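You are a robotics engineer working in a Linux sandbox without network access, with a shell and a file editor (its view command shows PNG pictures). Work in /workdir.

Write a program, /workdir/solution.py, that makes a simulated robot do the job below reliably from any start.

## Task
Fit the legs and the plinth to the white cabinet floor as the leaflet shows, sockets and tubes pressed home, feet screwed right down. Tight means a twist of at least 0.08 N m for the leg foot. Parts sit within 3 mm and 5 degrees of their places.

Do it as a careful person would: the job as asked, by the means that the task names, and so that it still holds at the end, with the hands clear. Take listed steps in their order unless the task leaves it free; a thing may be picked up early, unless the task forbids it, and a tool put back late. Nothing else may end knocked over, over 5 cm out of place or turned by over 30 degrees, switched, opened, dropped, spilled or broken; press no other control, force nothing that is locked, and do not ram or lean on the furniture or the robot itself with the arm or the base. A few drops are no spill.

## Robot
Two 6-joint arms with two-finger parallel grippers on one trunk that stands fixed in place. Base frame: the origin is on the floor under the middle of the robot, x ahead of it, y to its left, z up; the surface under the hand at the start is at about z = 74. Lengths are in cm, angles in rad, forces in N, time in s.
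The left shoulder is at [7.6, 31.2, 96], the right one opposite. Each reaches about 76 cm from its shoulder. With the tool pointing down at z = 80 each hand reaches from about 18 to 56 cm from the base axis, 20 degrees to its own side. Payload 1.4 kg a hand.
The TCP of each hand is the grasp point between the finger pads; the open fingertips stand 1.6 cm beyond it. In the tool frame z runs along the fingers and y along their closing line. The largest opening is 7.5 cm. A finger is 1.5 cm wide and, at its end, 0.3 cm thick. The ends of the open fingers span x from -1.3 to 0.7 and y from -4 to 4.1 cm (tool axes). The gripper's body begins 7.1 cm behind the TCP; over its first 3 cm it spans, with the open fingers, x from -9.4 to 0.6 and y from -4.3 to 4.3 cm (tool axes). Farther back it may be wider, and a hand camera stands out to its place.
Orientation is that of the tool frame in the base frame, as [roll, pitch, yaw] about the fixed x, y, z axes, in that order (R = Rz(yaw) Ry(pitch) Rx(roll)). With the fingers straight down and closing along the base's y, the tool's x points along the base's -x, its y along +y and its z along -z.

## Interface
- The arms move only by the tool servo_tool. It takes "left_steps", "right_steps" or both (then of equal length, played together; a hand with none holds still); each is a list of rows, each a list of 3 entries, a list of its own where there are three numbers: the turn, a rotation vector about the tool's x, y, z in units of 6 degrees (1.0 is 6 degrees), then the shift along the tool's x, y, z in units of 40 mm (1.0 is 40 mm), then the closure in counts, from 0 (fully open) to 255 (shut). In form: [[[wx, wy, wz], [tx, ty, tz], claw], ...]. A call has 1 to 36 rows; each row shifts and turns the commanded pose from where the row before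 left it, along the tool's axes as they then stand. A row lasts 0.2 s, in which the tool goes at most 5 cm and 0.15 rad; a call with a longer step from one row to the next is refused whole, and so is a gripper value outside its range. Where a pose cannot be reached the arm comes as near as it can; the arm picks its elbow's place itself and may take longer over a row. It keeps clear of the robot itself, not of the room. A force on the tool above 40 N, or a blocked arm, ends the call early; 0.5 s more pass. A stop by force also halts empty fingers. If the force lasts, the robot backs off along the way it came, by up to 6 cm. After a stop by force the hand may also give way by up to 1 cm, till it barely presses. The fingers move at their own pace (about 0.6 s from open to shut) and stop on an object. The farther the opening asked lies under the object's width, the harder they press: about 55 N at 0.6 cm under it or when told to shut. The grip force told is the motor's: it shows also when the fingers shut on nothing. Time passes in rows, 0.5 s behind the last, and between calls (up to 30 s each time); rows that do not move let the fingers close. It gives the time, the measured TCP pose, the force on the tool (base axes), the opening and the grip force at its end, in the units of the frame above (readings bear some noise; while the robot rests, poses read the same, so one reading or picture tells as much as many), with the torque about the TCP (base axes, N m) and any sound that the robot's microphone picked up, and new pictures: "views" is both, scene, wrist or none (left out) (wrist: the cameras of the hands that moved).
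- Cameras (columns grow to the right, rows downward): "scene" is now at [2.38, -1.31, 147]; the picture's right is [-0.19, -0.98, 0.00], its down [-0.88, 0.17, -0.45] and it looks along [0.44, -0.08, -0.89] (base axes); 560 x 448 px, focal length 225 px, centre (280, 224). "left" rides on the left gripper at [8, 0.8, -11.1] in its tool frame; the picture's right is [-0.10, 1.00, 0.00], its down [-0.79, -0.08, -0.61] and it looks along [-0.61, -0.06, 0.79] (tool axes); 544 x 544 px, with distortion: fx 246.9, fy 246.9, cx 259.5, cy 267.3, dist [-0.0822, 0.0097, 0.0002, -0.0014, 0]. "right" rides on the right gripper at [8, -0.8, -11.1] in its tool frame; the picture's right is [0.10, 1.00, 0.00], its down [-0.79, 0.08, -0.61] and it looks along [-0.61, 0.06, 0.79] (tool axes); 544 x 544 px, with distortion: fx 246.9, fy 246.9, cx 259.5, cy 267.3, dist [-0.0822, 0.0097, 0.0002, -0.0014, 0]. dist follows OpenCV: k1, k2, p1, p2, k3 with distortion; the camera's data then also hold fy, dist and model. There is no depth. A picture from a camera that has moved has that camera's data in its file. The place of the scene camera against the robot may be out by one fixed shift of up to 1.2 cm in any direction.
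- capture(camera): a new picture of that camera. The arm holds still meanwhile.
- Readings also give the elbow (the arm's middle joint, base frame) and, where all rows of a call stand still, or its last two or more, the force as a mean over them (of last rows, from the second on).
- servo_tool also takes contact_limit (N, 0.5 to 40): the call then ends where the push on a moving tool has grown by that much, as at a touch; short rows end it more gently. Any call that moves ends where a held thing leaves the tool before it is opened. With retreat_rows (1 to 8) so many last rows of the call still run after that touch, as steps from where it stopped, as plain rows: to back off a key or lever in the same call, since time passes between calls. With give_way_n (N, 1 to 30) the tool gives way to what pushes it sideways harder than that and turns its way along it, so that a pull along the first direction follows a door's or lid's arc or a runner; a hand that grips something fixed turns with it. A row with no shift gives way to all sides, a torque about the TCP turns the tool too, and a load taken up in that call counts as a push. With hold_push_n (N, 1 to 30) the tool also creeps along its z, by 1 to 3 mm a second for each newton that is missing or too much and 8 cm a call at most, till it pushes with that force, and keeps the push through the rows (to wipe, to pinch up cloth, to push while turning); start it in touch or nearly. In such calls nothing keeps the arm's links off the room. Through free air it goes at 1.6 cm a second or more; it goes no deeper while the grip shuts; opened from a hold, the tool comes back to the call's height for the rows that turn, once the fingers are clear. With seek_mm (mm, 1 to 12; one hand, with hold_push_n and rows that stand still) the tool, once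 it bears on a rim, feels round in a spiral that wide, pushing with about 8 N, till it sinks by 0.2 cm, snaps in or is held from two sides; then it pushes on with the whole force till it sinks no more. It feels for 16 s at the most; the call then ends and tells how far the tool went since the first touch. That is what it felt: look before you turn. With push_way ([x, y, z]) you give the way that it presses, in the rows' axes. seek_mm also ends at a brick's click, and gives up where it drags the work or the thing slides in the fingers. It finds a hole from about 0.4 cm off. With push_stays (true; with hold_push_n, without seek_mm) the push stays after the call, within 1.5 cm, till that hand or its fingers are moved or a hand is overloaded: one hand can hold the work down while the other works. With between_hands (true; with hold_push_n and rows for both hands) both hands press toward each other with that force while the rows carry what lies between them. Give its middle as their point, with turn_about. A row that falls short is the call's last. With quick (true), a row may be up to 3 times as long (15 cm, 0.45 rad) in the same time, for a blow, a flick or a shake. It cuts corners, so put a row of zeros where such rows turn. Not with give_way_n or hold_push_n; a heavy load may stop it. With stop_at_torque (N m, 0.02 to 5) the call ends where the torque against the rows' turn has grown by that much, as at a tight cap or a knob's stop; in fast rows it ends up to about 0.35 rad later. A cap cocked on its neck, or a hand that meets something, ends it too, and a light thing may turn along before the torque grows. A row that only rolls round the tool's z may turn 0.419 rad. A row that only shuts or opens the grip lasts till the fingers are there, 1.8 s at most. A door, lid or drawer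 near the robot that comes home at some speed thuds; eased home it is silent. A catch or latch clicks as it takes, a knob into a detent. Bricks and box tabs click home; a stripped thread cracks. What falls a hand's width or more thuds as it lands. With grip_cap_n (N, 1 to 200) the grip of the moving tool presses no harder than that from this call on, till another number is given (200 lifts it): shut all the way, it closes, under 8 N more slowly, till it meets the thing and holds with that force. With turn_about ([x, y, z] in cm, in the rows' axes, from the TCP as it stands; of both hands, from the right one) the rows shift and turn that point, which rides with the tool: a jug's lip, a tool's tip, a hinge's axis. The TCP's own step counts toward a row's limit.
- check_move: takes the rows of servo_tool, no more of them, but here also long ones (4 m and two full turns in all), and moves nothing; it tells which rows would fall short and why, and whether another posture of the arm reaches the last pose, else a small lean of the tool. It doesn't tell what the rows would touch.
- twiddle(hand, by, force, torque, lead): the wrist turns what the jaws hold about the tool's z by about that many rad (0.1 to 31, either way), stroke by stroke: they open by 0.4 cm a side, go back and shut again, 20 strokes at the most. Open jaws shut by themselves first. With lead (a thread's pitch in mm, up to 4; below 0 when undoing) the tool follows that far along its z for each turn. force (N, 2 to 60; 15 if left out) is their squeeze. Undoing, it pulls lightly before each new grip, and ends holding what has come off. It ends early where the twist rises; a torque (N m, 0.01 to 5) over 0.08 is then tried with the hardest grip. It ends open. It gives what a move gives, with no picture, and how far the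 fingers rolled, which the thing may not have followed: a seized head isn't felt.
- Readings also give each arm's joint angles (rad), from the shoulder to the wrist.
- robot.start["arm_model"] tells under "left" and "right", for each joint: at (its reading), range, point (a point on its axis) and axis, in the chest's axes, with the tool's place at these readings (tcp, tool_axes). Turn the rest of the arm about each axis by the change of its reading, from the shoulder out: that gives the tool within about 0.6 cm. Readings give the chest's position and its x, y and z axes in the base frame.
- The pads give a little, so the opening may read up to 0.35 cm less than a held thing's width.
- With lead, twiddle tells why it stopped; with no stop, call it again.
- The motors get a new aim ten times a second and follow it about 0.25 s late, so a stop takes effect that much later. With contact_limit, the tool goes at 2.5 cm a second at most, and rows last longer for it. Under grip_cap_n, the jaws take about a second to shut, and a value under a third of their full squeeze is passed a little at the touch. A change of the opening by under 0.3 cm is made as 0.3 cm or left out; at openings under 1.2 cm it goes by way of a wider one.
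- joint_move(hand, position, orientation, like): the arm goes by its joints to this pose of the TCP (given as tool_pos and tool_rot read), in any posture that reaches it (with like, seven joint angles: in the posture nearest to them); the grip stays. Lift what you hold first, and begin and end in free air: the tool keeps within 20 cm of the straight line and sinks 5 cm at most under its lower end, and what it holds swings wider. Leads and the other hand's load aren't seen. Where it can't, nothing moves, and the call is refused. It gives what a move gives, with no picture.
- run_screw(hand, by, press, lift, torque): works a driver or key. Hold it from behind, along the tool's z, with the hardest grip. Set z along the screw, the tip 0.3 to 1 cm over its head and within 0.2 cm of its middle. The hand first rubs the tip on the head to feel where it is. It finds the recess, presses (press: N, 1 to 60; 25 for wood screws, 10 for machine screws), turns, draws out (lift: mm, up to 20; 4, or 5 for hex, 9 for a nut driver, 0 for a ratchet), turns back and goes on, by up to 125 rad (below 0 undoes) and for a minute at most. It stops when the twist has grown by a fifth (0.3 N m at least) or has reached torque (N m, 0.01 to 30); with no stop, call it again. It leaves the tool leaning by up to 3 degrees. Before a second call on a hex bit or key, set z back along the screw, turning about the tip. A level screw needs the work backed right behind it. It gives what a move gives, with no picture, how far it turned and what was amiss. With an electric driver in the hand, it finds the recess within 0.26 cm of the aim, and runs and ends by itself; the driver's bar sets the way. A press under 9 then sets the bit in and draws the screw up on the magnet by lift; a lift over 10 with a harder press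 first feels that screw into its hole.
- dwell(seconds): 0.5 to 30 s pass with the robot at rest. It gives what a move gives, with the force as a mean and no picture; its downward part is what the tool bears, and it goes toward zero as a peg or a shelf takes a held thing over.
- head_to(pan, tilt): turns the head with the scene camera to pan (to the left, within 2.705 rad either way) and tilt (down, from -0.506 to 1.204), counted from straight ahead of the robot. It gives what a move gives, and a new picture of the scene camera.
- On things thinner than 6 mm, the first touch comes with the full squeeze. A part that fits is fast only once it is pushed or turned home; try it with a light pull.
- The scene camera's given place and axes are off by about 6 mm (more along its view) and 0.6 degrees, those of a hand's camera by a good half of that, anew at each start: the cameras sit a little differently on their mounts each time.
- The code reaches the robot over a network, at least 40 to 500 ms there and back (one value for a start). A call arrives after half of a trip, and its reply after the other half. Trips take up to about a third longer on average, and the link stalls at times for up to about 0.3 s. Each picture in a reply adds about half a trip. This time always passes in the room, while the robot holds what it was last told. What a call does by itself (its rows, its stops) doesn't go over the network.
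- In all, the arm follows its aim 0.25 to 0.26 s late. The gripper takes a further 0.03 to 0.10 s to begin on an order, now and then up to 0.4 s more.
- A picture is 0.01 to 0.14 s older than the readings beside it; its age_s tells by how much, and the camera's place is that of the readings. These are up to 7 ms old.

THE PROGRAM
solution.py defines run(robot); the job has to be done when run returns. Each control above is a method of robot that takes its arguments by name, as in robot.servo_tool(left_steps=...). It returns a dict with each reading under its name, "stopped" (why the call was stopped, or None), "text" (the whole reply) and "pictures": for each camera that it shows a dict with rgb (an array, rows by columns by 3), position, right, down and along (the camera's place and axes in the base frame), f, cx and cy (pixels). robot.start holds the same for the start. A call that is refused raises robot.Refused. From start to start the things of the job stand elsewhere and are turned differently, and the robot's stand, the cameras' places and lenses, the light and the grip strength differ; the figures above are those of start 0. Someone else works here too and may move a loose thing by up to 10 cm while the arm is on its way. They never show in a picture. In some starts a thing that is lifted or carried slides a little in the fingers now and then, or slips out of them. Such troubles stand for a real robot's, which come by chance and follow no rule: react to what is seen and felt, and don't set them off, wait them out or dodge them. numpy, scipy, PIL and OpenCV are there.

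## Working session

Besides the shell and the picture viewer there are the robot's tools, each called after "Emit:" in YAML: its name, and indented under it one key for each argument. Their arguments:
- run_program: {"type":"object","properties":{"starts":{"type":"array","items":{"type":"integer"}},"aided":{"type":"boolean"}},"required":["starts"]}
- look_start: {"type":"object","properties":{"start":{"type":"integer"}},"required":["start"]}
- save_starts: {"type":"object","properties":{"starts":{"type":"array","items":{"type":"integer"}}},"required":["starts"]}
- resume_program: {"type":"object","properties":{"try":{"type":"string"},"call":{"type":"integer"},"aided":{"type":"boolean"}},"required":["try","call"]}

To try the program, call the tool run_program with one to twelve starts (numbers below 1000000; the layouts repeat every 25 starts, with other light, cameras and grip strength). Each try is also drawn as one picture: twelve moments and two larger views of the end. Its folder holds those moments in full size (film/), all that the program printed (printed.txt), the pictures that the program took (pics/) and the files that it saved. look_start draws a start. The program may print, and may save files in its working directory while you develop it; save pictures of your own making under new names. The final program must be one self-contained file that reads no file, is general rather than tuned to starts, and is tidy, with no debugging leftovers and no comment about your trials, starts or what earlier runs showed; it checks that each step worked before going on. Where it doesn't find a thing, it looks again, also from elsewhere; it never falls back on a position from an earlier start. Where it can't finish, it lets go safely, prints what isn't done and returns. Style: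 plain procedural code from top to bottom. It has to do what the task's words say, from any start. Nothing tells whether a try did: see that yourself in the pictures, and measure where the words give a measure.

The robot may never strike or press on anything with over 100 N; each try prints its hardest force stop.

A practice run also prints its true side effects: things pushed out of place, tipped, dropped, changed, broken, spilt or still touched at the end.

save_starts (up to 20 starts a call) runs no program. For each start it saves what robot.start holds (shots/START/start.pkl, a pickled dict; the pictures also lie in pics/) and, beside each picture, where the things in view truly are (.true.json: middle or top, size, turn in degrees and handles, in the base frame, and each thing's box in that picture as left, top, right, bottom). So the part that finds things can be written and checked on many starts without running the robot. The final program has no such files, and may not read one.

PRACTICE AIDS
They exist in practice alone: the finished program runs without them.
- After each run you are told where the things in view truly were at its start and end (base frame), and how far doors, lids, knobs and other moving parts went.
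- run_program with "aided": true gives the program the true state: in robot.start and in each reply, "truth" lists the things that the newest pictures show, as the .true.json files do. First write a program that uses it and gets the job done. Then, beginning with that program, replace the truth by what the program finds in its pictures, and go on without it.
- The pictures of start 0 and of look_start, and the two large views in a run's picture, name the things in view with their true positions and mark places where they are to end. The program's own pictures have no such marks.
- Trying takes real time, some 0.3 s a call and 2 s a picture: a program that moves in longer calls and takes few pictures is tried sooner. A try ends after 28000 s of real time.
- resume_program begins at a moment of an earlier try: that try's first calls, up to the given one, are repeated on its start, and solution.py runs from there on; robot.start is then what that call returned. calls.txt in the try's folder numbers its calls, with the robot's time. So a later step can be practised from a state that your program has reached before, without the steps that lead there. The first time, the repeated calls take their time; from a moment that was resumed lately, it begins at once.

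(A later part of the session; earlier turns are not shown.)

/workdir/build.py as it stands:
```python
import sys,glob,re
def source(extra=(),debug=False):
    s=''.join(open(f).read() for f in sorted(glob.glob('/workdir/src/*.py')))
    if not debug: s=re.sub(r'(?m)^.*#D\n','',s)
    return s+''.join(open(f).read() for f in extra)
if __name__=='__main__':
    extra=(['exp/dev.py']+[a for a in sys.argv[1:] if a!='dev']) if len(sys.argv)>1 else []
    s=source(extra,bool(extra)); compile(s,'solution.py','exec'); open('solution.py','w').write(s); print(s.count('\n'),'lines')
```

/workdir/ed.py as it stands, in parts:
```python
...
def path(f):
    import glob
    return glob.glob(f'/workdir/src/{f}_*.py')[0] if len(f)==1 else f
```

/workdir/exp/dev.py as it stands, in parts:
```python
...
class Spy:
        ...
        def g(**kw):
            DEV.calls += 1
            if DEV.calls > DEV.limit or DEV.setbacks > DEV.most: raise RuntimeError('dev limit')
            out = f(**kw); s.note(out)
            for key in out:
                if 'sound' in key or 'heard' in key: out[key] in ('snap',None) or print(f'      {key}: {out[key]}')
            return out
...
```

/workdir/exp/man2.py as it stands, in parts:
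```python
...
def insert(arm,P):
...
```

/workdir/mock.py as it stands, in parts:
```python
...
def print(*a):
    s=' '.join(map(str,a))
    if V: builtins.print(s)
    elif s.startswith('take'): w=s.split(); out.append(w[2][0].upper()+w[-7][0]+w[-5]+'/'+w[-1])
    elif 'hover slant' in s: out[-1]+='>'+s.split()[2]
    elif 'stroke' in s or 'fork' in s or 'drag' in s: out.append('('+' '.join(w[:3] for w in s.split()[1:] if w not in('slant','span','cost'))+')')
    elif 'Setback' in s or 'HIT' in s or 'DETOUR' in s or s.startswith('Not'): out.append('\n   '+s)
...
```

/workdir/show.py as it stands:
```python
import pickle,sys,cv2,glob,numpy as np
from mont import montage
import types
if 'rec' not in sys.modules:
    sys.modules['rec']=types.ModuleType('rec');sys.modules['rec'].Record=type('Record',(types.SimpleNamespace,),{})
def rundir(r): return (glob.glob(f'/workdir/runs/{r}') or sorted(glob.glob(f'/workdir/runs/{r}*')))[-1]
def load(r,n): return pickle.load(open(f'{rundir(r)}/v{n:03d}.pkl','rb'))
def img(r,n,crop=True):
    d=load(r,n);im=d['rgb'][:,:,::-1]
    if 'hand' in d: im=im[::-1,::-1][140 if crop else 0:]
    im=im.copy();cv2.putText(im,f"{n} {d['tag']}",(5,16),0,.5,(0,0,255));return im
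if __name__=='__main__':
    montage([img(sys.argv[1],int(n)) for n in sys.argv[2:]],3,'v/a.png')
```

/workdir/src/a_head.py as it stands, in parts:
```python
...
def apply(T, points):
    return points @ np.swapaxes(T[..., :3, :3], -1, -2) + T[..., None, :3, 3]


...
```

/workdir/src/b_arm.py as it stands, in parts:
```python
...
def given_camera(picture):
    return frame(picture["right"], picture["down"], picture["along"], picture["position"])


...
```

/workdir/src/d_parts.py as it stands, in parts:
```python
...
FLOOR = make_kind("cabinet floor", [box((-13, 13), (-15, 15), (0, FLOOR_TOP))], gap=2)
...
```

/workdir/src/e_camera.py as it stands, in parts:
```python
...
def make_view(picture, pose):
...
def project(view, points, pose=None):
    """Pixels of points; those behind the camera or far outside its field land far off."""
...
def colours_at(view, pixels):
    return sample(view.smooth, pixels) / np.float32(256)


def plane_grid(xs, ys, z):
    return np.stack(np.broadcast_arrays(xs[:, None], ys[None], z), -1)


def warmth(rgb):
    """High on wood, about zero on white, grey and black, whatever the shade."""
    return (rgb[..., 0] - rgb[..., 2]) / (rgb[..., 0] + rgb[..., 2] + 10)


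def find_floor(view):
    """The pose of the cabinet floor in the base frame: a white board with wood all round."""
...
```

```bash
cd /workdir; cat > cams.py <<'E'
import sys; sys.path.insert(0,'/workdir')
from off import *
import json,os
rows=[]
for s in sorted(int(os.path.basename(d)) for d in glob.glob('shots/*')):
    st=pickle.load(open(f'shots/{s}/start.pkl','rb'))
    for cam in ('left','right','scene'):
        p=st['pictures'][cam];rgb=np.array(p['rgb'],np.uint8);g=rgb.mean(2)
        if cam=='scene':
            v=make_view(p,given_camera(p));F=find_floor(v)
            if F is None: print(s,'no floor');continue
            px=project(v,apply(F,plane_grid(np.arange(-6,6.),np.arange(-8,8.),1.8)));c=np.percentile(colours_at(v,px).reshape(-1,3),70,axis=0)
        else: c=rgb[480:535,235:330].reshape(-1,3).mean(0)
        hp=g-cv2.GaussianBlur(g,(0,0),1.5);noise=np.percentile(abs(hp),40)
        d1=np.abs(np.diff(g,axis=1));d3=np.abs(g[:,5:]-g[:,:-5]);sharp=np.percentile(d1,99.7)/np.percentile(d3,99.7)
        rows.append((s,cam,warmth(c),(c[1]-(c[0]+c[2])/2)/c.mean(),c.mean(),noise,sharp,np.percentile(g,1)))
for cams in (('left','right'),('scene',)):
    R=[r for r in rows if r[1] in cams]
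    for k,n in enumerate(['warm','green','level','noise','sharp','black'],2):
        S=sorted(R,key=lambda r:r[k]);f=lambda L:' '.join('%d%s:%.2f'%(r[0],r[1][0],r[k]) for r in L)
        print(cams[0],n,'med %.2f'%S[len(S)//2][k],'|',f(S[:4]),'|',f(S[-4:]))
E
python3 cams.py; python3 - <<'E'
import cv2,numpy as np
for s in range(100,110):
    o=[]
    for cam in('left','right'):
        rgb=cv2.imread(f'/workdir/runs/037_start{s}/pics/000_{cam}.png')[:,:,::-1];c=rgb[480:535,235:330].reshape(-1,3).mean(0);g=rgb.mean(2)
        d1=np.abs(np.diff(g,axis=1));d3=np.abs(g[:,5:]-g[:,:-5])
        o+=[(c[0]-c[2])/(c[0]+c[2]+10),c.mean(),np.percentile(abs(g-cv2.GaussianBlur(g,(0,0),1.5)),40),np.percentile(d1,99.7)/np.percentile(d3,99.7)]
    print(s,np.round(o,2))
E
```

```text
left warm med -0.03 | 242l:-0.19 203l:-0.11 19l:-0.10 11r:-0.09 | 250l:0.02 260l:0.02 260r:0.03 238r:0.04
left green med -0.02 | 274l:-0.05 261l:-0.05 240l:-0.05 3r:-0.04 | 267l:0.01 253r:0.01 270r:0.02 242l:0.03
left level med 58.91 | 271l:37.15 239l:37.25 266l:43.31 11r:43.86 | 219r:80.05 241r:80.25 6r:98.45 217r:104.88
left noise med 0.76 | 17r:0.43 222r:0.44 226l:0.44 211r:0.44 | 234r:1.42 228r:1.42 218r:1.42 278l:1.43
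left sharp med 0.43 | 275l:0.30 241l:0.31 210l:0.31 266r:0.31 | 255l:0.60 10r:0.61 11r:0.61 251l:0.61
left black med 38.67 | 271l:22.33 239l:24.00 251l:26.33 212r:27.67 | 248r:50.33 254r:53.67 209r:55.33 217r:67.33
scene warm med 0.03 | 268s:-0.06 207s:-0.05 219s:-0.05 243s:-0.04 | 277s:0.08 231s:0.08 216s:0.08 273s:0.10
scene green med 0.02 | 268s:-0.03 207s:-0.03 18s:-0.02 219s:-0.02 | 24s:0.04 262s:0.04 22s:0.04 245s:0.05
scene level med 156.68 | 268s:48.40 207s:52.49 232s:59.08 243s:62.32 | 0s:198.69 221s:201.74 224s:206.78 242s:210.52
scene noise med 1.00 | 261s:0.54 213s:0.55 263s:0.55 234s:0.57 | 250s:1.62 258s:1.63 1s:1.66 244s:1.74
scene sharp med 0.70 | 217s:0.49 232s:0.50 273s:0.51 13s:0.53 | 265s:0.88 219s:0.88 218s:0.89 242s:0.90
scene black med 38.67 | 212s:26.67 22s:31.00 201s:31.00 268s:31.00 | 278s:48.33 216s:51.00 21s:52.33 10s:53.67
100 [-1.000e-02  5.988e+01  5.700e-01  4.200e-01  2.000e-02  7.254e+01
  1.320e+00  4.300e-01]
101 [-1.000e-02  5.448e+01  5.500e-01  5.000e-01 -2.000e-02  4.595e+01
  4.600e-01  4.700e-01]
102 [-0.08 54.79  0.48  0.39 -0.08 65.95  1.22  0.42]
103 [-1.100e-01  5.229e+01  8.100e-01  4.600e-01 -4.000e-02  6.833e+01
  1.010e+00  5.600e-01]
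104 [-6.000e-02  4.678e+01  1.040e+00  5.200e-01 -1.000e-02  6.215e+01
  7.000e-01  5.800e-01]
105 [-6.000e-02  5.648e+01  8.900e-01  4.700e-01 -5.000e-02  6.954e+01
  1.020e+00  4.500e-01]
106 [-2.000e-02  5.944e+01  5.100e-01  3.400e-01 -6.000e-02  6.608e+01
  1.020e+00  4.200e-01]
107 [-2.000e-02  5.576e+01  1.150e+00  4.600e-01  1.000e-02  7.093e+01
  1.050e+00  5.700e-01]
108 [ 1.100e-01  6.477e+01  5.600e-01  5.000e-01 -6.000e-02  6.630e+01
  1.360e+00  4.500e-01]
109 [-2.000e-02  6.384e+01  1.420e+00  5.200e-01 -1.000e-02  5.332e+01
  9.200e-01  4.700e-01]
```

```bash
cd /workdir; cat > /tmp/q.py <<'E'
import sys; sys.path.insert(0,'/workdir')
from off import *
ims=[]
for s,cam in [(268,'scene'),(207,'scene'),(242,'scene'),(273,'scene'),(242,'left'),(271,'left'),(217,'right'),(275,'left')]:
    st=pickle.load(open(f'shots/{s}/start.pkl','rb'));p=st['pictures'][cam];im=np.ascontiguousarray(np.array(p['rgb'],np.uint8)[:,:,::-1])
    if cam=='scene':
        v=make_view(p,given_camera(p));F=find_floor(v)
        for u in project(v,apply(F,FLOOR.edges[:,:3])): cv2.circle(im,tuple(u.astype(int).tolist()),1,(0,0,255),-1)
    ims.append(cv2.resize(im,(360,320),interpolation=cv2.INTER_AREA))
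cv2.imwrite('v/a.png',np.vstack([np.hstack(ims[:4]),np.hstack(ims[4:])]))
E
python3 /tmp/q.py
```

```text
(no output)
```

View /workdir/v/a.png

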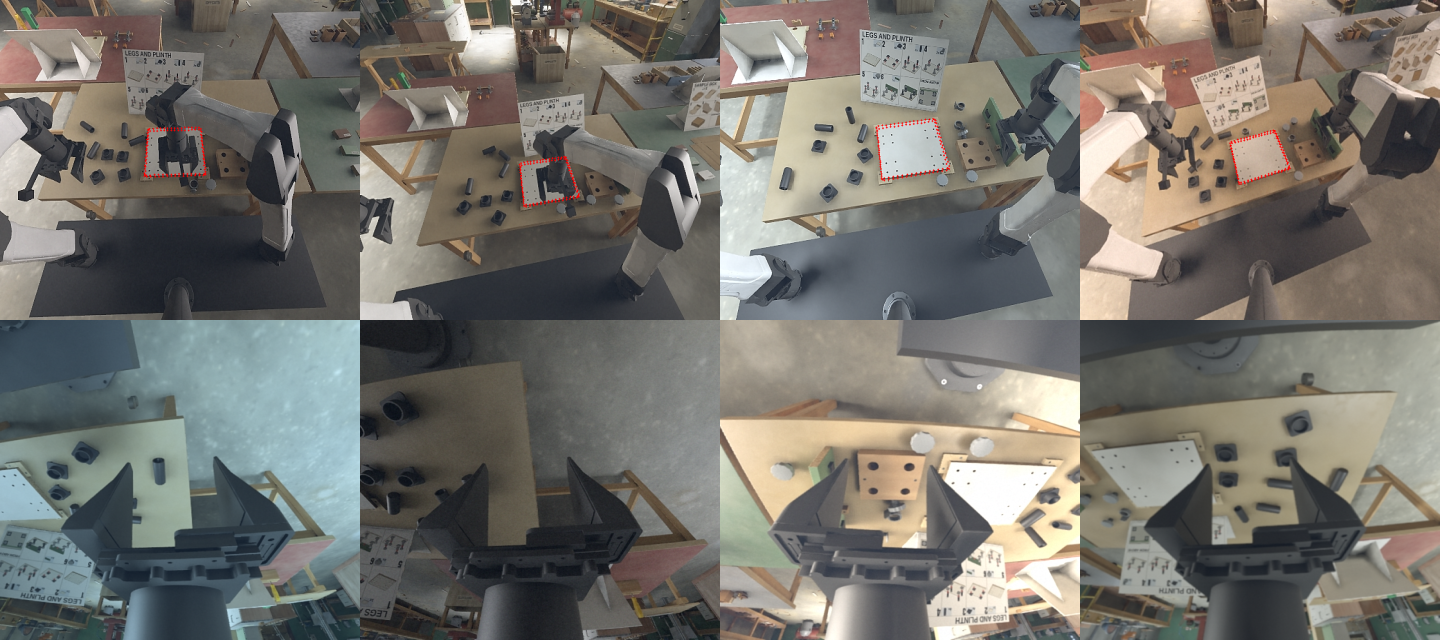

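```bash
cd /workdir; cat src/k_job.py; sed -n '1,72p;154,200p' src/j_hand.py; sed -n '/^FOOT/,/^PLINTH/p' src/d_parts.py
```

```text
# ---------------------------------------------------------------- the steps of the job

FIRM_PRESS = [6, 14, 20, 25, 29, 32]
FIRM_TWIST = 0.15                                              # N m, beyond the wrist's own friction


def seats(kind, leg):
    return shift(LEGS[leg] + kind.home * Z) @ turn(Z, np.arange(kind.symmetry) * 2 * np.pi / kind.symmetry)


def feel_in(arm, goal, depth, force):
    """Set the load on its seat again and again, till a push sinks it by this depth.

    The place of a tube's lower end is least certain across the fingers' closing line.
    """
    kind, misses, strays = arm.load.kind, [], [np.zeros(3)]
    rim, across = shift(kind.entry * Z) @ goal, np.cross(tool_pose(arm)[:3, 1], Z)
    stretch = np.eye(3) + (kind is TUBE) * (0.3 * np.eye(3) + np.outer(across, across))
    for attempt in range(1, 25):
        aim = best_aim(misses, stretch) - np.mean(strays[-3:], 0)
        land(arm, shift(aim) @ rim @ inv(arm.grip), 0.25)
        miss = step_to(rim, load_pose(arm))[:3] * [1, 1, 0]
        if norm(miss - aim) > 1.5:
            raise Setback(f"something is in the way of the {kind.name}")
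        strays.append(np.clip(miss - aim, -0.6, 0.6))
        push(arm, [force / 2, force, force], spot(arm.grip), shift(miss - 1.5 * depth * Z) @ rim @ inv(arm.grip))
        print('    land', (best_aim(misses, stretch)[:2] * 10).round(1), (miss[:2] * 10).round(1), mmdeg(step_to(rim, load_pose(arm))), versus(kind, rim) * DEV.pics, job.heard)  #D
        misses.append(step_to(rim, load_pose(arm))[:3])
        if misses[-1][2] < -depth:
            return
        push(arm, [force / 3, 0], spot(arm.grip))
        if attempt % 4 == 0:
            follow(arm, upward_path(arm, 1.5), picture=True)
            arm.grip = arm.first_grip
            look_in_hand(arm)
    raise Setback(f"the {kind.name} does not go onto its seat")


def press(arm, pose, point, forces):
    """Press a point of the tool down toward a pose, harder and harder, till a part snaps in."""
    force = forces[0] / 2
    for harder in forces:
        miss = step_to(pose, tool_pose(arm))
        if "snap" in job.heard or miss[2] < -0.6 or norm(miss[:2]) > 1.0:
            break
        try:
            push(arm, [(force + harder) / 2, harder, harder], point, shift(miss[:3] * [1, 1, 0]) @ pose)
        except Setback:
            print('    stopped')  #D
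            return
        print(f'    {harder}N', mmdeg(step_to(pose, tool_pose(arm))), job.heard, arm.reply[arm.name + '_force'][2], arm.opening)  #D
        force = harder
    push(arm, [force / 2, 1, 0], point)


def press_in_grip(arm, goal, forces):
    press(arm, goal @ inv(arm.grip), spot(arm.grip), forces)
    return "snap" in job.heard


def set_socket(arm, goal):
    feel_in(arm, goal, 0.2, 14)
    return press_in_grip(arm, goal, [21])


def set_tube(arm, goal):
    feel_in(arm, goal, 0.5, 4)
    return press_in_grip(arm, goal, [10, 16, 20, 24])


def set_clip(arm, goal):
    feel_in(arm, goal, 0.5, 3)
    follow(arm, straight_path(arm, shift(-0.2 * Z) @ goal @ inv(arm.grip), 10), press=2)
    press_in_grip(arm, goal, [7])
    return True


def set_foot(arm, goal):
    feel_in(arm, goal, 0.55, 3)
    push(arm, [1, 0], spot(arm.grip))
    return False


def inspect(thing, leg, views):
    """See that a part sits on its seat, and how deep. If it is askew or upside down it counts as loose, else as lost."""
    kind = thing.kind
    seat = max(seats(kind, leg), key=lambda seat: seat[:3, 0] @ thing.pose[:3, 0])
    plays = [(0.07, 1.5)] + [(0.15, 6)] * (kind is TUBE and not thing.fast)
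    fits = [fit(view, kind, shift(height * Z) @ seat, spread([aside, aside, 0.3], [tilt, tilt, 4]), [thing])
            for view, height, (aside, tilt) in product(views, np.arange(0, kind.entry, 0.6), plays)]
    doubts = [0.015 * lean(pose) / DEG + 0.08 * thing.fast * abs(pose[2, 3] - kind.home) - share for pose, share in fits]
    pose, share = fits[np.argmin(doubts)] if fits else (seat, 0)
    print(f'  SET {kind.name} {leg} fast {thing.fast} v{DEV.n - 1} {share:.2f}', mmdeg(step_to(seat, pose)), versus(kind, seat))  #D
    if share < 0.45:
        job.things.remove(thing)
        return False
    thing.fast = thing.fast and pose[2, 3] < kind.home + (0.6 if "snap" in job.heard else 0.3)
    thing.pose = seat if thing.fast else pose
    askew = kind is TUBE and lean(pose) > 5 * DEG
    thing.seat = leg if thing.fast or not (upside_down(thing, views) or askew) else None
    return thing.seat == leg


def set_part(kind, leg, skill):
    """Bring a loose part onto its seat, let go of it and see that it sits there."""
    if kind is TUBE:
        secure_last_tube()
    arm, goal = bring(kind, seats(kind, leg))
    thing = arm.load
    thing.fast = skill(arm, goal)
    let_go(arm, HOVER + 4 * (kind is CLIP))
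    if not inspect(thing, leg, [hand_view(arm)]):
        raise Setback(f"the {kind.name} does not sit on its seat")
    return thing


def press_home(thing):
    """Press a socket by its plate, or a tube or a clip by its rim, with both fingertips till it is home."""
    kind = thing.kind
    height, passing, opening, forces = {SOCKET: (1.25, 4.7, 4.7, FIRM_PRESS), TUBE: (TUBE.height, 2.55, 2.55, FIRM_PRESS),
                                        CLIP: (1.6, 5.0, 3.5, [4, 7, 10])}[kind]
    around, slant = (a.ravel() * DEG for a in np.meshgrid(np.arange(0, 360, 10), np.arange(-50, 51, 5)))
    tips = np.c_[np.clip(-5 * slant, -0.6, 0.5), 0 * slant, 0 * slant + 1.55]
    poses = shift(spot(thing.pose, height * Z)) @ turn(Z, around) @ turn(Y, slant) @ DOWN @ shift(-tips)
    drawbacks = 4 * slant ** 2 + 20 * (kind is CLIP) * np.sin(around) ** 4
    costs = np.array([with_crowding(strain(arm, poses, HOVER) + drawbacks + parked(arm), arm, poses, passing,
                                    all_but(thing)) for arm in job.arms])
    if np.isinf(costs.min()):
        raise Setback("the fingertips don't reach")
    a, best = np.unravel_index(costs.argmin(), costs.shape)
    arm, rise, snapped, job.heard = job.arms[a], HOVER + 4 * (kind is CLIP), "snap" in job.heard, ""
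    travel(arm, shift(rise * Z) @ poses[best], rest=0)
    set_fingers(arm, passing, picture=kind is TUBE)
    aim, home = poses[best], shift((kind.home - thing.pose[2, 3]) * Z) @ poses[best]
    if kind is TUBE and not inspect(thing, thing.seat, [hand_view(arm)]):
        raise Setback("the leg tube does not sit right")
    print(f'  tips slant {slant[best] / DEG:.0f} mouth {thing.mouth:.1f}')  #D
    for _ in range(5):
        land(arm, shift(0.3 * Z) @ aim)
        aside = spot(inv(poses[best]) @ tool_pose(arm))[1]
        if abs(aside) < 0.12:
            break
        aim = aim @ shift(-0.6 * aside * Y)
    if opening != passing:
        set_fingers(arm, opening, 3)
    press(arm, home, tips[best], forces)
    arm.claw = closure(passing)
    follow(arm, upward_path(arm, rise), picture=True)
    thing.presses += 1
    thing.fast = snapped or "snap" in job.heard or kind is CLIP or thing.presses > 2
    if inspect(thing, thing.seat, [hand_view(arm)]) and thing.pose[2, 3] > kind.home + kind.entry - 0.2:
        thing.seat = None
    if not thing.fast or thing not in job.things:
        raise Setback(f"the {kind.name} has not gone home")


def plan_stroke(foot):
    """The arm, its grasp and the angles of the longest easy stroke that turns a foot clockwise."""
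    angles = np.arange(36) * -10 * DEG
    best = Record(merit=0)
    for arm, slant in product(job.arms, np.arange(-40, 51, 5) * DEG):
        grasp = shift(2.8 * Z) @ turn(Y, -slant) @ DOWN @ shift([0.3, 0, -0.4])
        poses = shift(spot(foot.pose)) @ turn(Z, angles) @ grasp
        costs = strain(arm, shift((FOOT.home - foot.pose[2, 3]) * Z) @ poses, 4.0)
        costs = with_crowding(costs, arm, poses, 7.0, all_but(foot))
        for first, count in product(range(36), range(4, 21)):
            span = np.take(costs, range(first, first + count), mode="wrap")
            merit = (count - 1) / (count + 6) / (1 + 0.1 * span.max() + 0.1 * span.mean() + 0.05 * parked(arm))
            if merit > best.merit:
                best = Record(merit=merit, arm=arm, grasp=grasp, angles=angles[first] + angles[[0, count - 1]])
    if not best.merit:
        raise Setback("no hand can turn the foot")
    return best.arm, best.grasp, best.angles


def stroke_path(arm, place, grasp, first, last, lead=0.0):
    """Postures that take a grasp round a foot from one angle to another, rising by lead in each turn."""
    speeds = np.minimum(*[np.arange(1, abs(first - last) / 0.13 + 4)[::way] for way in (1, -1)]).clip(0, 3)
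    turned = (last - first) * np.r_[0, np.cumsum(speeds) / speeds.sum()]
    path = posture(arm, shift(np.outer(turned / (2 * np.pi) * lead, Z)) @ place @ turn(Z, first + turned) @ grasp, -0.1)
    if np.isnan(path).any():
        raise Setback("a pose is out of reach")
    return path


def screw_down(foot):
    """Turn a foot stroke by stroke, till it is right down and has twice withstood a firm twist.

    The fingers squeeze only as hard as that takes: they slip well before they could lever the leg out.
    """
    arm, grasp, (first, last) = plan_stroke(foot)
    print(f'  stroke {arm.name} slant {lean(grasp @ DOWN) / DEG:.0f} span {(first - last) / DEG:.0f}')  #D
    ready_fingers(arm, 6.5)
    place = shift(LEGS[foot.seat] + foot.pose[2, 3] * Z)
    start, withstood, free_twists = min(first, last + angle_left(foot)), 0, []
    travel(arm, shift(2.7 * Z) @ place @ turn(Z, start) @ grasp)
    land(arm, place @ turn(Z, start) @ grasp, height=2.5)
    job.squeeze = 9
    for _ in range(int(8 * 2 * np.pi / (first - last))):
        set_fingers(arm, 0, 4)
        a = step_to(place @ turn(Z, start) @ grasp, tool_pose(arm)), arm.opening, arm.reply[arm.name + '_grip_force']  #D
        try:
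            follow(arm, stroke_path(arm, place, grasp, start, last, PITCH), rest=1, press=3)
            twist = arm.reply[arm.name + "_moment"][2]
        except Setback:
            twist = np.inf
        b = step_to(place @ turn(Z, last) @ grasp, tool_pose(arm)), arm.opening, twist, round((start - last) / DEG)  #D
        set_fingers(arm, 6.5, 2)
        take_up_command(arm)
        start = min(first, last + angle_left(foot, start - last))
        follow(arm, stroke_path(arm, place, grasp, last, start), picture=True)
        pose, share = fit(hand_view(arm), FOOT, place, spread([0.05, 0.05, 0.3], [1, 1, 0]), [foot])
        print(f'    v{DEV.n - 1} shut', mmdeg(a[0])[:-15], *a[1:], 'end', mmdeg(b[0]), *b[1:], f'z {pose[2, 3]:.2f} {share:.2f}', versus(FOOT, pose))  #D
        if share < 0.35:
            job.things.remove(foot)
            raise Setback("the leg foot is not in its tube")
        foot.pose = place = shift(LEGS[foot.seat] + pose[2, 3] * Z)
        if pose[2, 3] > FOOT.home + 0.18:
            free_twists.append(twist)
        elif twist > np.median(free_twists[-5:] or 0.1) + FIRM_TWIST:
            withstood += 1
        elif pose[2, 3] < FOOT.home + 0.11:
            job.squeeze = min(job.squeeze + 3, 24)
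        if withstood == 2:
            job.squeeze, foot.fast = 200, True
            follow(arm, upward_path(arm, HOVER), rest=0)
            return
    raise Setback("the leg foot does not get tight")


def angle_left(foot, turned=0.0):
    """How far a foot has yet to be turned, with a good bit to spare."""
    return max((foot.pose[2, 3] - FOOT.home) / PITCH * 2 * np.pi - turned, 0) + 50 * DEG


# ---------------------------------------------------------------- handling parts

def load_pose(arm):
    return tool_pose(arm) @ arm.grip


def holds(arm):
    return abs(arm.opening + 0.08 - arm.width) < min(0.4, arm.width / 2)


def take(plan):
    """Pick a part up as planned; False if a close look calls for a new plan."""
    arm, thing, before = plan.arm, plan.thing, plan.thing.pose
    print(f'take {thing.kind.name} {middle(thing).round()} {arm.name} slant {lean(plan.pick @ DOWN) / DEG:.0f} moves {plan.moves} cost {plan.cost:.0f}')  #D
    ready_fingers(arm, plan.opening)
    travel(arm, shift(HOVER * Z) @ plan.pick, picture=True)
    if not close_look(arm, thing):
        return False
    change = step_to(before, thing.pose)[3:]
    if thing.kind.symmetry > 4:
        change -= before[:3, 2] * (before[:3, 2] @ change)
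    pick = shift(middle(thing)) @ turn(change) @ shift(-spot(before, thing.kind.middle)) @ plan.pick
    if np.isinf(strain(arm, pick, HOVER)):
        return False
    land(arm, pick, height=HOVER)
    close_in(arm, pick)
    set_fingers(arm, 0, 4)
    print(f'  shut {arm.opening}', mmdeg(step_to(pick, tool_pose(arm))))  #D
    job.things.remove(thing)
    arm.width = plan.width
    arm.grip = arm.first_grip = nudged(np.eye(4), step_to(np.eye(4), inv(tool_pose(arm)) @ pick) * [1, 0, 1, 0, 1, 0]) @ plan.grip
    if not holds(arm):
        set_fingers(arm, plan.opening, 3)
        raise Setback(f"the fingers missed the {thing.kind.name}")
    arm.load = thing
    follow(arm, upward_path(arm, HOVER), rest=0)
    return True


def let_go(arm, rise=HOVER):
    """Open the fingers and draw the hand up, ready for a picture."""
    thing = arm.load
    thing.pose, arm.load = load_pose(arm), None
    job.things.append(thing)
    set_fingers(arm, arm.width + 1.3, 3)
    follow(arm, upward_path(arm, rise), picture=True)


def hold_over(arm, place, rise):
    """Carry the load to this height over a place, and see how it sits in the fingers."""
    travel(arm, shift(rise * Z) @ place @ inv(arm.grip), picture=True)
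    if not holds(arm):
        raise Setback(f"the {arm.load.kind.name} slipped in the fingers")
    look_in_hand(arm)


def put_down(arm, place):
    thing = arm.load
    land(arm, place @ inv(arm.grip), 0.2)
    let_go(arm)
    thing.pose = place


def set_aside(arm):
    """Put the load down wherever that is easiest."""
    follow(arm, upward_path(arm, 2), rest=0)
    places = PLINTH_STANDS if arm.load.kind is PLINTH else way_stations(arm.load)
    poses, arm.width = places @ inv(arm.grip), arm.opening + 0.08
    place = places[with_crowding(strain(arm, poses, HOVER), arm, poses, arm.width + 1.3, all_but(arm.load)).argmin()]
    hold_over(arm, place, HOVER)
    put_down(arm, place)

def push(arm, forces, point, pose=None, picture=False):
    """Press down at a point of the tool, with one force a row, on the way to a pose."""
    q = arm.q if pose is None else posture(arm, pose, -0.05)
    q = np.where(np.isnan(q), arm.q, q)
    commands = []
    for force in forces:
        arm.effort = effort_for(arm, q, force, point)
        commands.append(motor_command(arm, q, np.clip((q - arm.q) / 0.005, -1, 1), arm.effort))
    picture = picture or DEV.pics  #D
    send(arm, commands, picture)


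def best_aim(misses, stretch):
    """The shift from its reckoned place at which a hole most likely is, after these misses."""
    grid = plane_grid(*[np.linspace(-0.5, 0.5, 41)] * 2, 0).reshape(-1, 3)
    chance = (1 + (norm(grid, axis=1) / 0.13) ** 2) ** -2.5
    for miss in misses:
        chance *= 1 - 0.85 * np.exp(-(norm((grid - np.linalg.solve(stretch, miss))[:, :2], axis=1) / 0.09) ** 2)
    return stretch @ grid[chance.argmax()]


FOOT = make_kind(
    "leg foot", [rod(0.75, 0, 0.25), rod(1.0, 0.25, 2.2), rod(2.3, 2.2, 3.4)], rough=0.06,
    count=4, weight=0.3, home=8.4, entry=2.2, symmetry=24, lies=[(58, 0), (0, 0), (180, 0), (90, 0)], rests=2,
    grasps=grasp_table((pinches([2.8], 0.6), 4.7, 0, True), (pinches([3.1], 0), 4.7, 3, True)))
PLINTH = make_kind(
```

```bash
cd /workdir; ls runs/037_start106/pics | grep png | tail -120 | tr '\n' ' ' | cut -c1-1700; ls runs/037_start106/film
```

```text
545_right.png 550_right.png 556_right.png 561_right.png 566_right.png 569_right.png 576_right.png 582_right.png 588_left.png 590_left.png 593_right.png 596_left.png 598_left.png 600_scene.png 602_right.png 604_right.png 606_right.png 608_right.png 611_left.png 613_left.png 615_left.png 619_left.png 621_left.png 624_left.png 626_scene.png 628_right.png 630_right.png 632_right.png 634_right.png 636_right.png 638_right.png 641_left.png 643_left.png 648_right.png 650_right.png 653_right.png 655_right.png 657_scene.png 659_right.png 661_right.png 663_right.png 665_right.png 667_right.png 669_right.png 672_left.png 674_left.png 678_left.png 680_left.png 682_left.png 685_scene.png 687_right.png 689_right.png 691_right.png 693_right.png 695_right.png 697_right.png 699_right.png 702_left.png 704_left.png 709_right.png 711_right.png 715_left.png 717_left.png 719_scene.png 721_right.png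 723_right.png 725_right.png 727_right.png 729_right.png 731_right.png 734_left.png 736_left.png 740_left.png 742_left.png 744_left.png 746_scene.png 748_right.png 750_right.png 752_right.png 754_right.png 756_right.png 758_right.png 760_right.png 763_left.png 765_left.png 770_right.png 773_left.png 776_scene.png 778_right.png 780_right.png 782_right.png 784_right.png 786_right.png 788_right.png 791_left.png 793_left.png 797_left.png 799_left.png 801_left.png 803_scene.png 805_right.png 807_right.png 809_right.png 811_right.png 813_right.png 816_left.png 818_left.png 820_left.png 825_right.png 827_right.png 830_left.png 832_scene.png 834_right.png 836_right.png 838_right.png 840_right.png 842_right.png 845_left.png 847_left.png 849_left.png 
00_0s.png
01_36s.png
02_156s.png
03_260s.png
04_402s.png
05_774s.png
06_967s.png
07_1332s.png
08_1551s.png
09_1741s.png
10_2143s.png
11_2327s.png
```

```bash
cd /workdir; python3 - <<'E'
import cv2,numpy as np
R='/workdir/runs/037_start106/pics/'
ims=[]
for n in ['550_right','556_right','561_right','566_right','569_right','576_right','582_right','588_left']:
    im=cv2.imread(R+n+'.png')[100:420,100:420];im=((im/255)**.7*255).astype(np.uint8);cv2.putText(im,n,(2,12),0,.45,(0,0,255));ims.append(im)
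cv2.imwrite('/workdir/v/a.png',np.vstack([np.hstack(ims[:4]),np.hstack(ims[4:])]))
E
sed -n '505,548p' runs/037_start106/calls.txt | awk '{printf "%s:%s ", $1,$2}'
```

```text
505:1343.2 506:1348.0 507:1350.7 508:1355.3 509:1356.4 510:1357.2 511:1360.4 512:1362.2 513:1363.8 514:1369.0 515:1371.7 516:1373.3 517:1374.8 518:1376.6 519:1377.3 520:1385.2 521:1386.9 522:1389.7 523:1391.3 524:1392.4 525:1393.4 526:1395.1 527:1397.3 528:1398.8 529:1400.0 530:1406.7 531:1407.4 532:1415.2 533:1416.2 534:1418.3 535:1427.0 536:1427.8 537:1433.4 538:1438.8 539:1439.5 540:1445.3 541:1446.5 542:1451.9 543:1464.0 544:1464.1 545:1483.1 546:1486.6 547:1487.6 548:1490.8 
```

View /workdir/v/a.png

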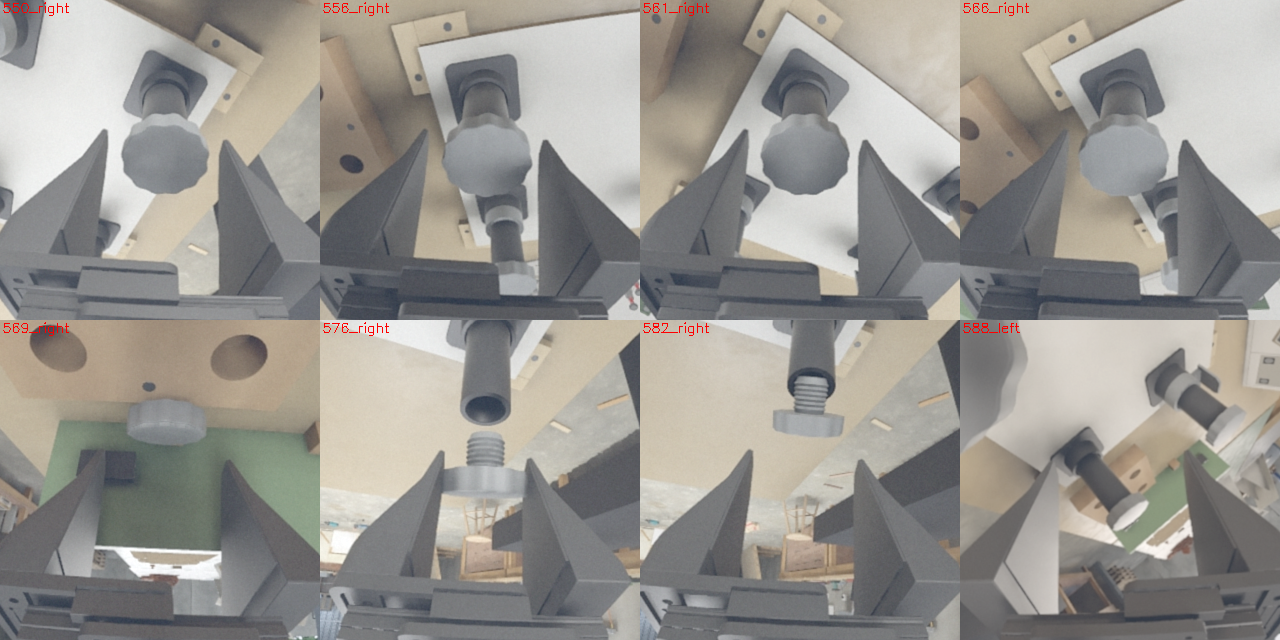

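```bash
cd /workdir; sed -n '1,10p;137,246p' src/h_plan.py; grep -h "take leg foot" runs/02[89]_start0/log.txt runs/033*/log.txt runs/034*/log.txt runs/032*/log.txt | awk '{c=$NF; if (c>=17) print}' | cut -c10-100 | head -30; ls runs/037_start100/pics | grep png | awk -F_ '$1>470 && $1<520' | tr '\n' ' '
```

```text
# ---------------------------------------------------------------- keeping clear

FINGER_BALLS = np.array([[x, r, z, r] for z, r, back, count in [
    (1.45, 0.15, -0.7, 3), (0.7, 0.22, -1.35, 3), (-0.2, 0.3, -2.1, 4), (-1.3, 0.45, -2.9, 4),
    (-2.6, 0.7, -3.8, 4), (-4.2, 1.0, -5.4, 4), (-5.8, 1.3, -8.2, 5)] for x in np.linspace(back, 0.6 - r, count)])
BODY_BALLS = np.array([[x, y, -7.6, 2.0] for x in np.linspace(-8, -0.8, 4) for y in np.linspace(-3.3, 3.3, 4)]
                      + [[-4.4, 0, z, 3.7] for z in (-11, -14, -17)]
                      + [[8.5, 0.8, -11.8, 2.6], [8.5, -0.8, -11.8, 2.6], [5, 0, -13, 2], [2, 0, -13, 2]])
ARM_BALLS = [(3, [7.4, 0, 4]), (3, [7.4, 0, 7]), (3, [0, 0, 0]), (3, [2, 0, 5]), (2, [17, 0, 6]), (2, [9, 0, 6])]

def joint_strain(arm, T):
    """How near tool poses bring the joints to their ends; infinite where out of reach.

    Postures in which the present step has already gone wrong count as strained, too.
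    """
    q = posture(arm, T) - arm.errors[:6]
    cost = 0.7 * np.sum(np.maximum(1 - np.minimum(q - LOWEST, HIGHEST - q) / 0.3, 0) ** 2, -1)
    cost += np.maximum(1 + (STRETCHED - q[..., 2]) / 0.25, 0) ** 2
    cost += sum(1.5 * np.exp(-np.sum((q - failed) ** 2, -1) / 0.2) for failed in arm.shunned)
    return np.nan_to_num(cost, nan=np.inf)


def strain(arm, T, rise):
    """How awkward tool poses are that are come to from above."""
    return ((lean(T @ DOWN) / (45 * DEG)) ** 2 + (T[..., 2, 1] / 0.2) ** 2
            + joint_strain(arm, T) + joint_strain(arm, shift(rise * Z) @ T))


def crowding(arm, T, opening, things):
    """How near the open hand comes to things at and above these poses; infinite where it runs into one."""
    gaps = np.minimum(*(arm_gaps(arm, posture(arm, shift(lift * Z) @ T, -0.1), opening, things) for lift in (0, HOVER)))
    least = gaps.min(0)
    cost = 1.4 * np.sum(berths(things) * np.maximum(berths(things) - gaps, 0) ** 2, 0)
    return np.where(least > -0.4, cost + TOUCH_COST * (least < 0.08) * (1.1 - least), np.inf)


def with_crowding(costs, arm, T, opening, things):
    """The costs of tool poses, with their crowding added."""
    costs, open_to = costs.copy(), np.isfinite(costs)
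    if open_to.any():
        costs[open_to] += crowding(arm, T[open_to], np.broadcast_to(opening, costs.shape)[open_to], things)
    return costs


def reach_costs(kind, places, rise):
    """The strain of every grasp at every place, by place, arm and grasp."""
    costs = np.full((len(places), 2, len(kind.grasps.poses)), np.inf, np.float32)
    upward = np.einsum("pa,gab->pgb", places[:, 2, :3], kind.grasps.poses[:, :3, :3], optimize=True)
    p, g = np.nonzero((upward[..., 2] < -0.45) & (abs(upward[..., 1]) < 0.3))
    for a, arm in enumerate(job.arms):
        costs[p, a, g] = strain(arm, places[p] @ kind.grasps.poses[g], rise)
    return costs


def way_stations(thing):
    """Poses in which a part may be put down on the way, to be taken anew."""
    others = [other for other in job.things if other is not thing]
    spots = np.array([[x, 0, FLOOR_TOP] for x in (-8, -1.5, 5)])
    spots = list(spots[gaps_to(others, spots[:, None] + Z, 4.0).min(0, initial=4) > 1.5])
    grid = plane_grid(np.arange(-14, 20, 2), np.arange(-56, 57, 2), 0).reshape(-1, 3)
    room = gaps_to(others + job.bench[1:], grid[:, None] + Z, 4.5).min(0)
    for arm in job.arms:
        merit = np.where(room > 0.5, room - 0.2 * norm(grid - spot(arm.shoulder, [38, 0, -22]), axis=1), -np.inf)
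        for _ in range(2):
            if merit.max() > -np.inf:
                spots.append(grid[merit.argmax()])
                merit[norm(grid - spots[-1], axis=1) < 8] = -np.inf
    rests = [pose for lie in thing.kind.lies[:thing.kind.rests] for pose in resting(thing.kind, lie, 30)]
    return np.array([shift(place) @ rest for place in spots for rest in rests]).reshape(-1, 4, 4)


def plan_carry(thing, goals, fitting):
    """The first move of the easiest way to bring a part to one of its goals, in a fitting grasp.

    A tube that lies on its side may be taken askew: the closing fingers swing it round.
    The crowding at a place is first guessed, and worked out only once the way leads there.
    """
    kind, grasps, guess = thing.kind, thing.kind.grasps, 4.0
    upright = abs(thing.pose[2, 2]) > 0.95
    skews = [0, -20, 20, -40, 40] if kind is TUBE else [0]
    twists = np.array(range(0, 360, max(360 // kind.symmetry, 30)) if upright else skews) * DEG
    starts = thing.pose @ turn(Z, twists) if upright else spun(kind, thing.pose, twists / DEG)
    askew = abs(twists) * (not upright)
    stations = way_stations(thing)
    places = np.concatenate([starts, goals, stations])
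    role = np.repeat(["start", "goal", "station"], [len(starts), len(goals), len(stations)])
    costs = guess + np.concatenate([
        reach_costs(kind, starts, HOVER), np.where(fitting, 2 * reach_costs(kind, goals, kind.entry + 2), np.inf),
        reach_costs(kind, stations, HOVER)])
    costs[:len(starts)] += (askew / (8 * DEG))[:, None, None]
    checked = np.zeros(len(places), bool)
    while True:
        to_go = np.where(role == "goal", 0, np.inf)
        for _ in range(4):
            onward = costs + np.float32(np.where(role == "start", np.inf, to_go))[:, None, None]
            total = costs + np.float32(onward.min(0) + MOVE_COST + grasps.drawbacks)
            to_go = np.where(role == "goal", 0, total.min((1, 2)))
        way, moves = [to_go[:len(starts)].argmin()], []
        if np.isinf(to_go[way[0]]):
            return Record(thing=thing, cost=np.inf)
        while role[way[-1]] != "goal":
            moves.append(np.unravel_index(total[way[-1]].argmin(), total.shape[1:]))
            way.append(onward[(slice(None),) + moves[-1]].argmin())
        if checked[way].all():
            break
        for p in (p for p in way if not checked[p]):
            checked[p] = True
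            costs[p] -= guess
            stages = [(grasps.widths + 1, make_thing(kind, places[p]))] + [(7.5, thing)] * int(p < len(starts) and askew[p] > 0)
            for opening, itself in stages:
                costs[p] = [with_crowding(row, arm, places[p] @ grasps.poses, opening, all_but(thing) + [itself])
                            for arm, row in zip(job.arms, costs[p])]
    arm, grasp, width = job.arms[moves[0][0]], grasps.poses[moves[0][1]], grasps.widths[moves[0][1]]
    pick = places[way[0]] @ grasp
    openings = np.full(5, 7.5) if askew[way[0]] else width + np.linspace(2.2, 1, 5)
    opening = openings[crowding(arm, np.array([pick] * 5), openings, all_but(thing) + [thing]).argmin()]
    return Record(thing=thing, cost=to_go[way[0]], moves=len(moves), arm=arm, pick=pick, grip=inv(grasp),
                  width=width, opening=opening, place=places[way[1]])


 take leg foot [-18. -28.   2.] right slant 17 moves 2 cost 19
 take leg foot [-17. -25.   2.] right slant 15 moves 1 cost 17
 take leg foot [-17. -32.   2.] right slant 17 moves 2 cost 19
 take leg foot [-12. -38.   2.] right slant 47 moves 2 cost 99
 take leg foot [-12. -38.   2.] right slant 36 moves 2 cost 99
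473_right.png 479_right.png 484_right.png 489_right.png 494_right.png 499_right.png 505_right.png 510_right.png 515_right.png 
```

```bash
cd /workdir; ls runs/037_start100/pics | grep png | awk -F_ '$1>515 && $1<560' | tr '\n' ' '; grep -n "TOUCH_COST =\|MOVE_COST =\|TOUCH_COST, \|STRETCHED =\|HOVER =" src/*.py; ls -d runs/*_start0 runs/*_start50 runs/*_start25; grep -h -A4 "take leg foot \[ *2[0-9]\. \|drag leg foot" runs/028_start0/log.txt runs/034_start50/log.txt | cut -c1-150 | head -30; python3 - <<'E'
import cv2,numpy as np,glob
R='/workdir/runs/037_start100/pics/'
L=[f for f in sorted(glob.glob(R+'*.png')) if 515<=int(f.split('/')[-1][:3])<560][:8]
ims=[]
for f in L:
    im=cv2.imread(f);im=im[60:420,90:450] if 'scene' not in f else im[:360,150:510];im=cv2.resize(((im/255)**.7*255).astype(np.uint8),(320,320));cv2.putText(im,f.split('/')[-1],(2,12),0,.45,(0,0,255));ims.append(im)
cv2.imwrite('/workdir/v/a.png',np.vstack([np.hstack(ims[:4]),np.hstack(ims[4:])]))
E
```

```text
520_right.png 526_right.png 531_right.png 534_right.png 540_right.png 546_right.png 557_right.png src/b_arm.py:15:STRETCHED = -0.85                                              # the elbow, beyond which the arm is clumsy
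src/h_plan.py:132:HOVER = 4.0
src/h_plan.py:133:MOVE_COST = 4.0
src/h_plan.py:134:TOUCH_COST = 60.0
runs/003_start0
runs/004_start0
runs/005_start0
runs/024_start0
runs/028_start0
runs/034_start50
 565 1579 take leg foot [ 23. -34.   2.] right slant 55 moves 1 cost 14
 567 1587   close v112 0.72 cover 0.34 cal 0 0.00 0 [-2.5 -0.3 -0.0 | -0.1 1.0 0.0] <-3.2 0.7 -0.0 y37 t0/1>
 570 1594   shut 4.65 [1.5 0.3 2.8 | -0.2 -0.5 0.2]
 573 1603   in hand v113 cal 0 0.75 6 still 0.80 [-0.1 -0.0 -0.5 | 0.0 0.0 -0.0] <-2.4 1.0 0.2 y37 t1/0> slid 0.82 [-1.1 0.1 -0.5 | 0.3 0.7 0.1] <-3.2
 573 1603   hover slant 55 v113 q [ 0.89  0.36  0.3   0.39 -0.82  0.91]
--
 582 1746 take leg foot [ 23. -35.   2.] right slant 55 moves 1 cost 14
 584 1754   close v113 0.72 cover 0.34 cal 0 0.00 0 [-3.9 2.4 -0.0 | 0.4 0.7 0.0] <-2.7 1.3 -0.0 y37 t0/1>
 587 1763     short [-4.7 1.4 -6.7 | 0.5 1.4 -0.1]
 588 1764     short [-0.7 0.3 -3.6 | 0.0 0.2 -0.1]
 590 1768   shut 4.64 [-0.6 -0.2 -3.4 | -0.1 0.2 0.1]ls: cannot access 'runs/*_start25': No such file or directory
```

View /workdir/v/a.png

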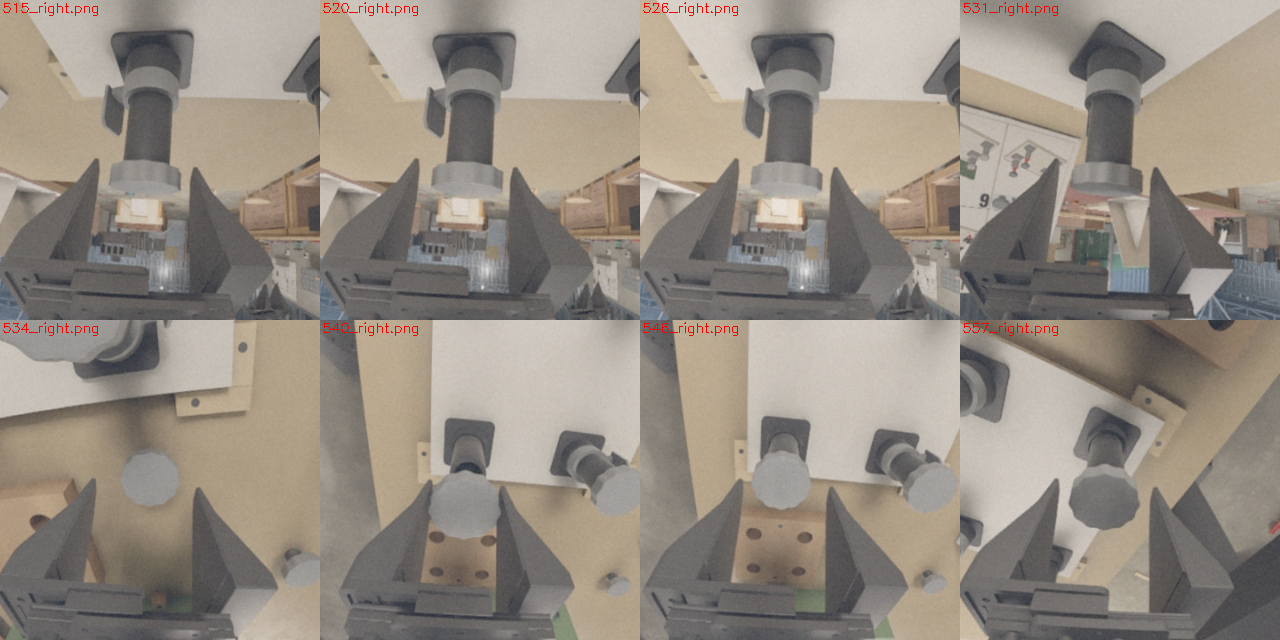

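```bash
cd /workdir; ls runs/037_start100/pics | grep png | awk -F_ '$1>557 && $1<640' | tr '\n' ' '; python3 - <<'E'
import cv2,numpy as np,glob
R='/workdir/runs/037_start100/pics/'
L=[f for f in sorted(glob.glob(R+'*.png')) if 590<=int(f.split('/')[-1][:3])<640][:8]
ims=[]
for f in L:
    im=cv2.imread(f);im=im[40:440,70:470] if 'scene' not in f else im[:360,150:510];im=cv2.resize(((im/255)**.7*255).astype(np.uint8),(300,300));cv2.putText(im,f.split('/')[-1],(2,12),0,.45,(0,0,255));ims.append(im)
cv2.imwrite('/workdir/v/a.png',np.vstack([np.hstack(ims[:4]),np.hstack(ims[4:])]))
E
sed -n '550,644p' runs/037_start100/calls.txt | awk '{printf "%s:%d ", $1,$2}'
```

```text
562_right.png 567_right.png 573_right.png 578_right.png 583_right.png 588_right.png 594_right.png 599_right.png 602_right.png 608_right.png 613_right.png 615_right.png 617_right.png 619_right.png 625_scene.png 627_right.png 629_right.png 631_right.png 633_right.png 635_right.png 638_left.png 550:1444 551:1446 552:1447 553:1448 554:1449 555:1451 556:1455 557:1455 558:1459 559:1460 560:1465 561:1466 562:1468 563:1472 564:1473 565:1474 566:1475 567:1480 568:1480 569:1496 570:1500 571:1501 572:1506 573:1507 574:1510 575:1511 576:1515 577:1516 578:1521 579:1526 580:1527 581:1533 582:1534 583:1536 584:1537 585:1540 586:1541 587:1543 588:1547 589:1548 590:1550 591:1551 592:1552 593:1553 594:1558 595:1558 596:1571 597:1575 598:1576 599:1581 600:1582 601:1586 602:1587 603:1590 604:1591 605:1595 606:1596 607:1602 608:1607 609:1608 610:1614 611:1615 612:1620 613:1621 614:1624 615:1628 616:1629 617:1630 618:1632 619:1633 620:1634 621:1638 622:1638 623:1651 624:1655 625:1656 626:1658 627:1659 628:1662 629:1663 630:1666 631:1667 632:1670 633:1671 634:1675 635:1680 636:1680 637:1686 638:1687 639:1689 640:1690 641:1695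 642:1699 643:1700 644:1705 
```

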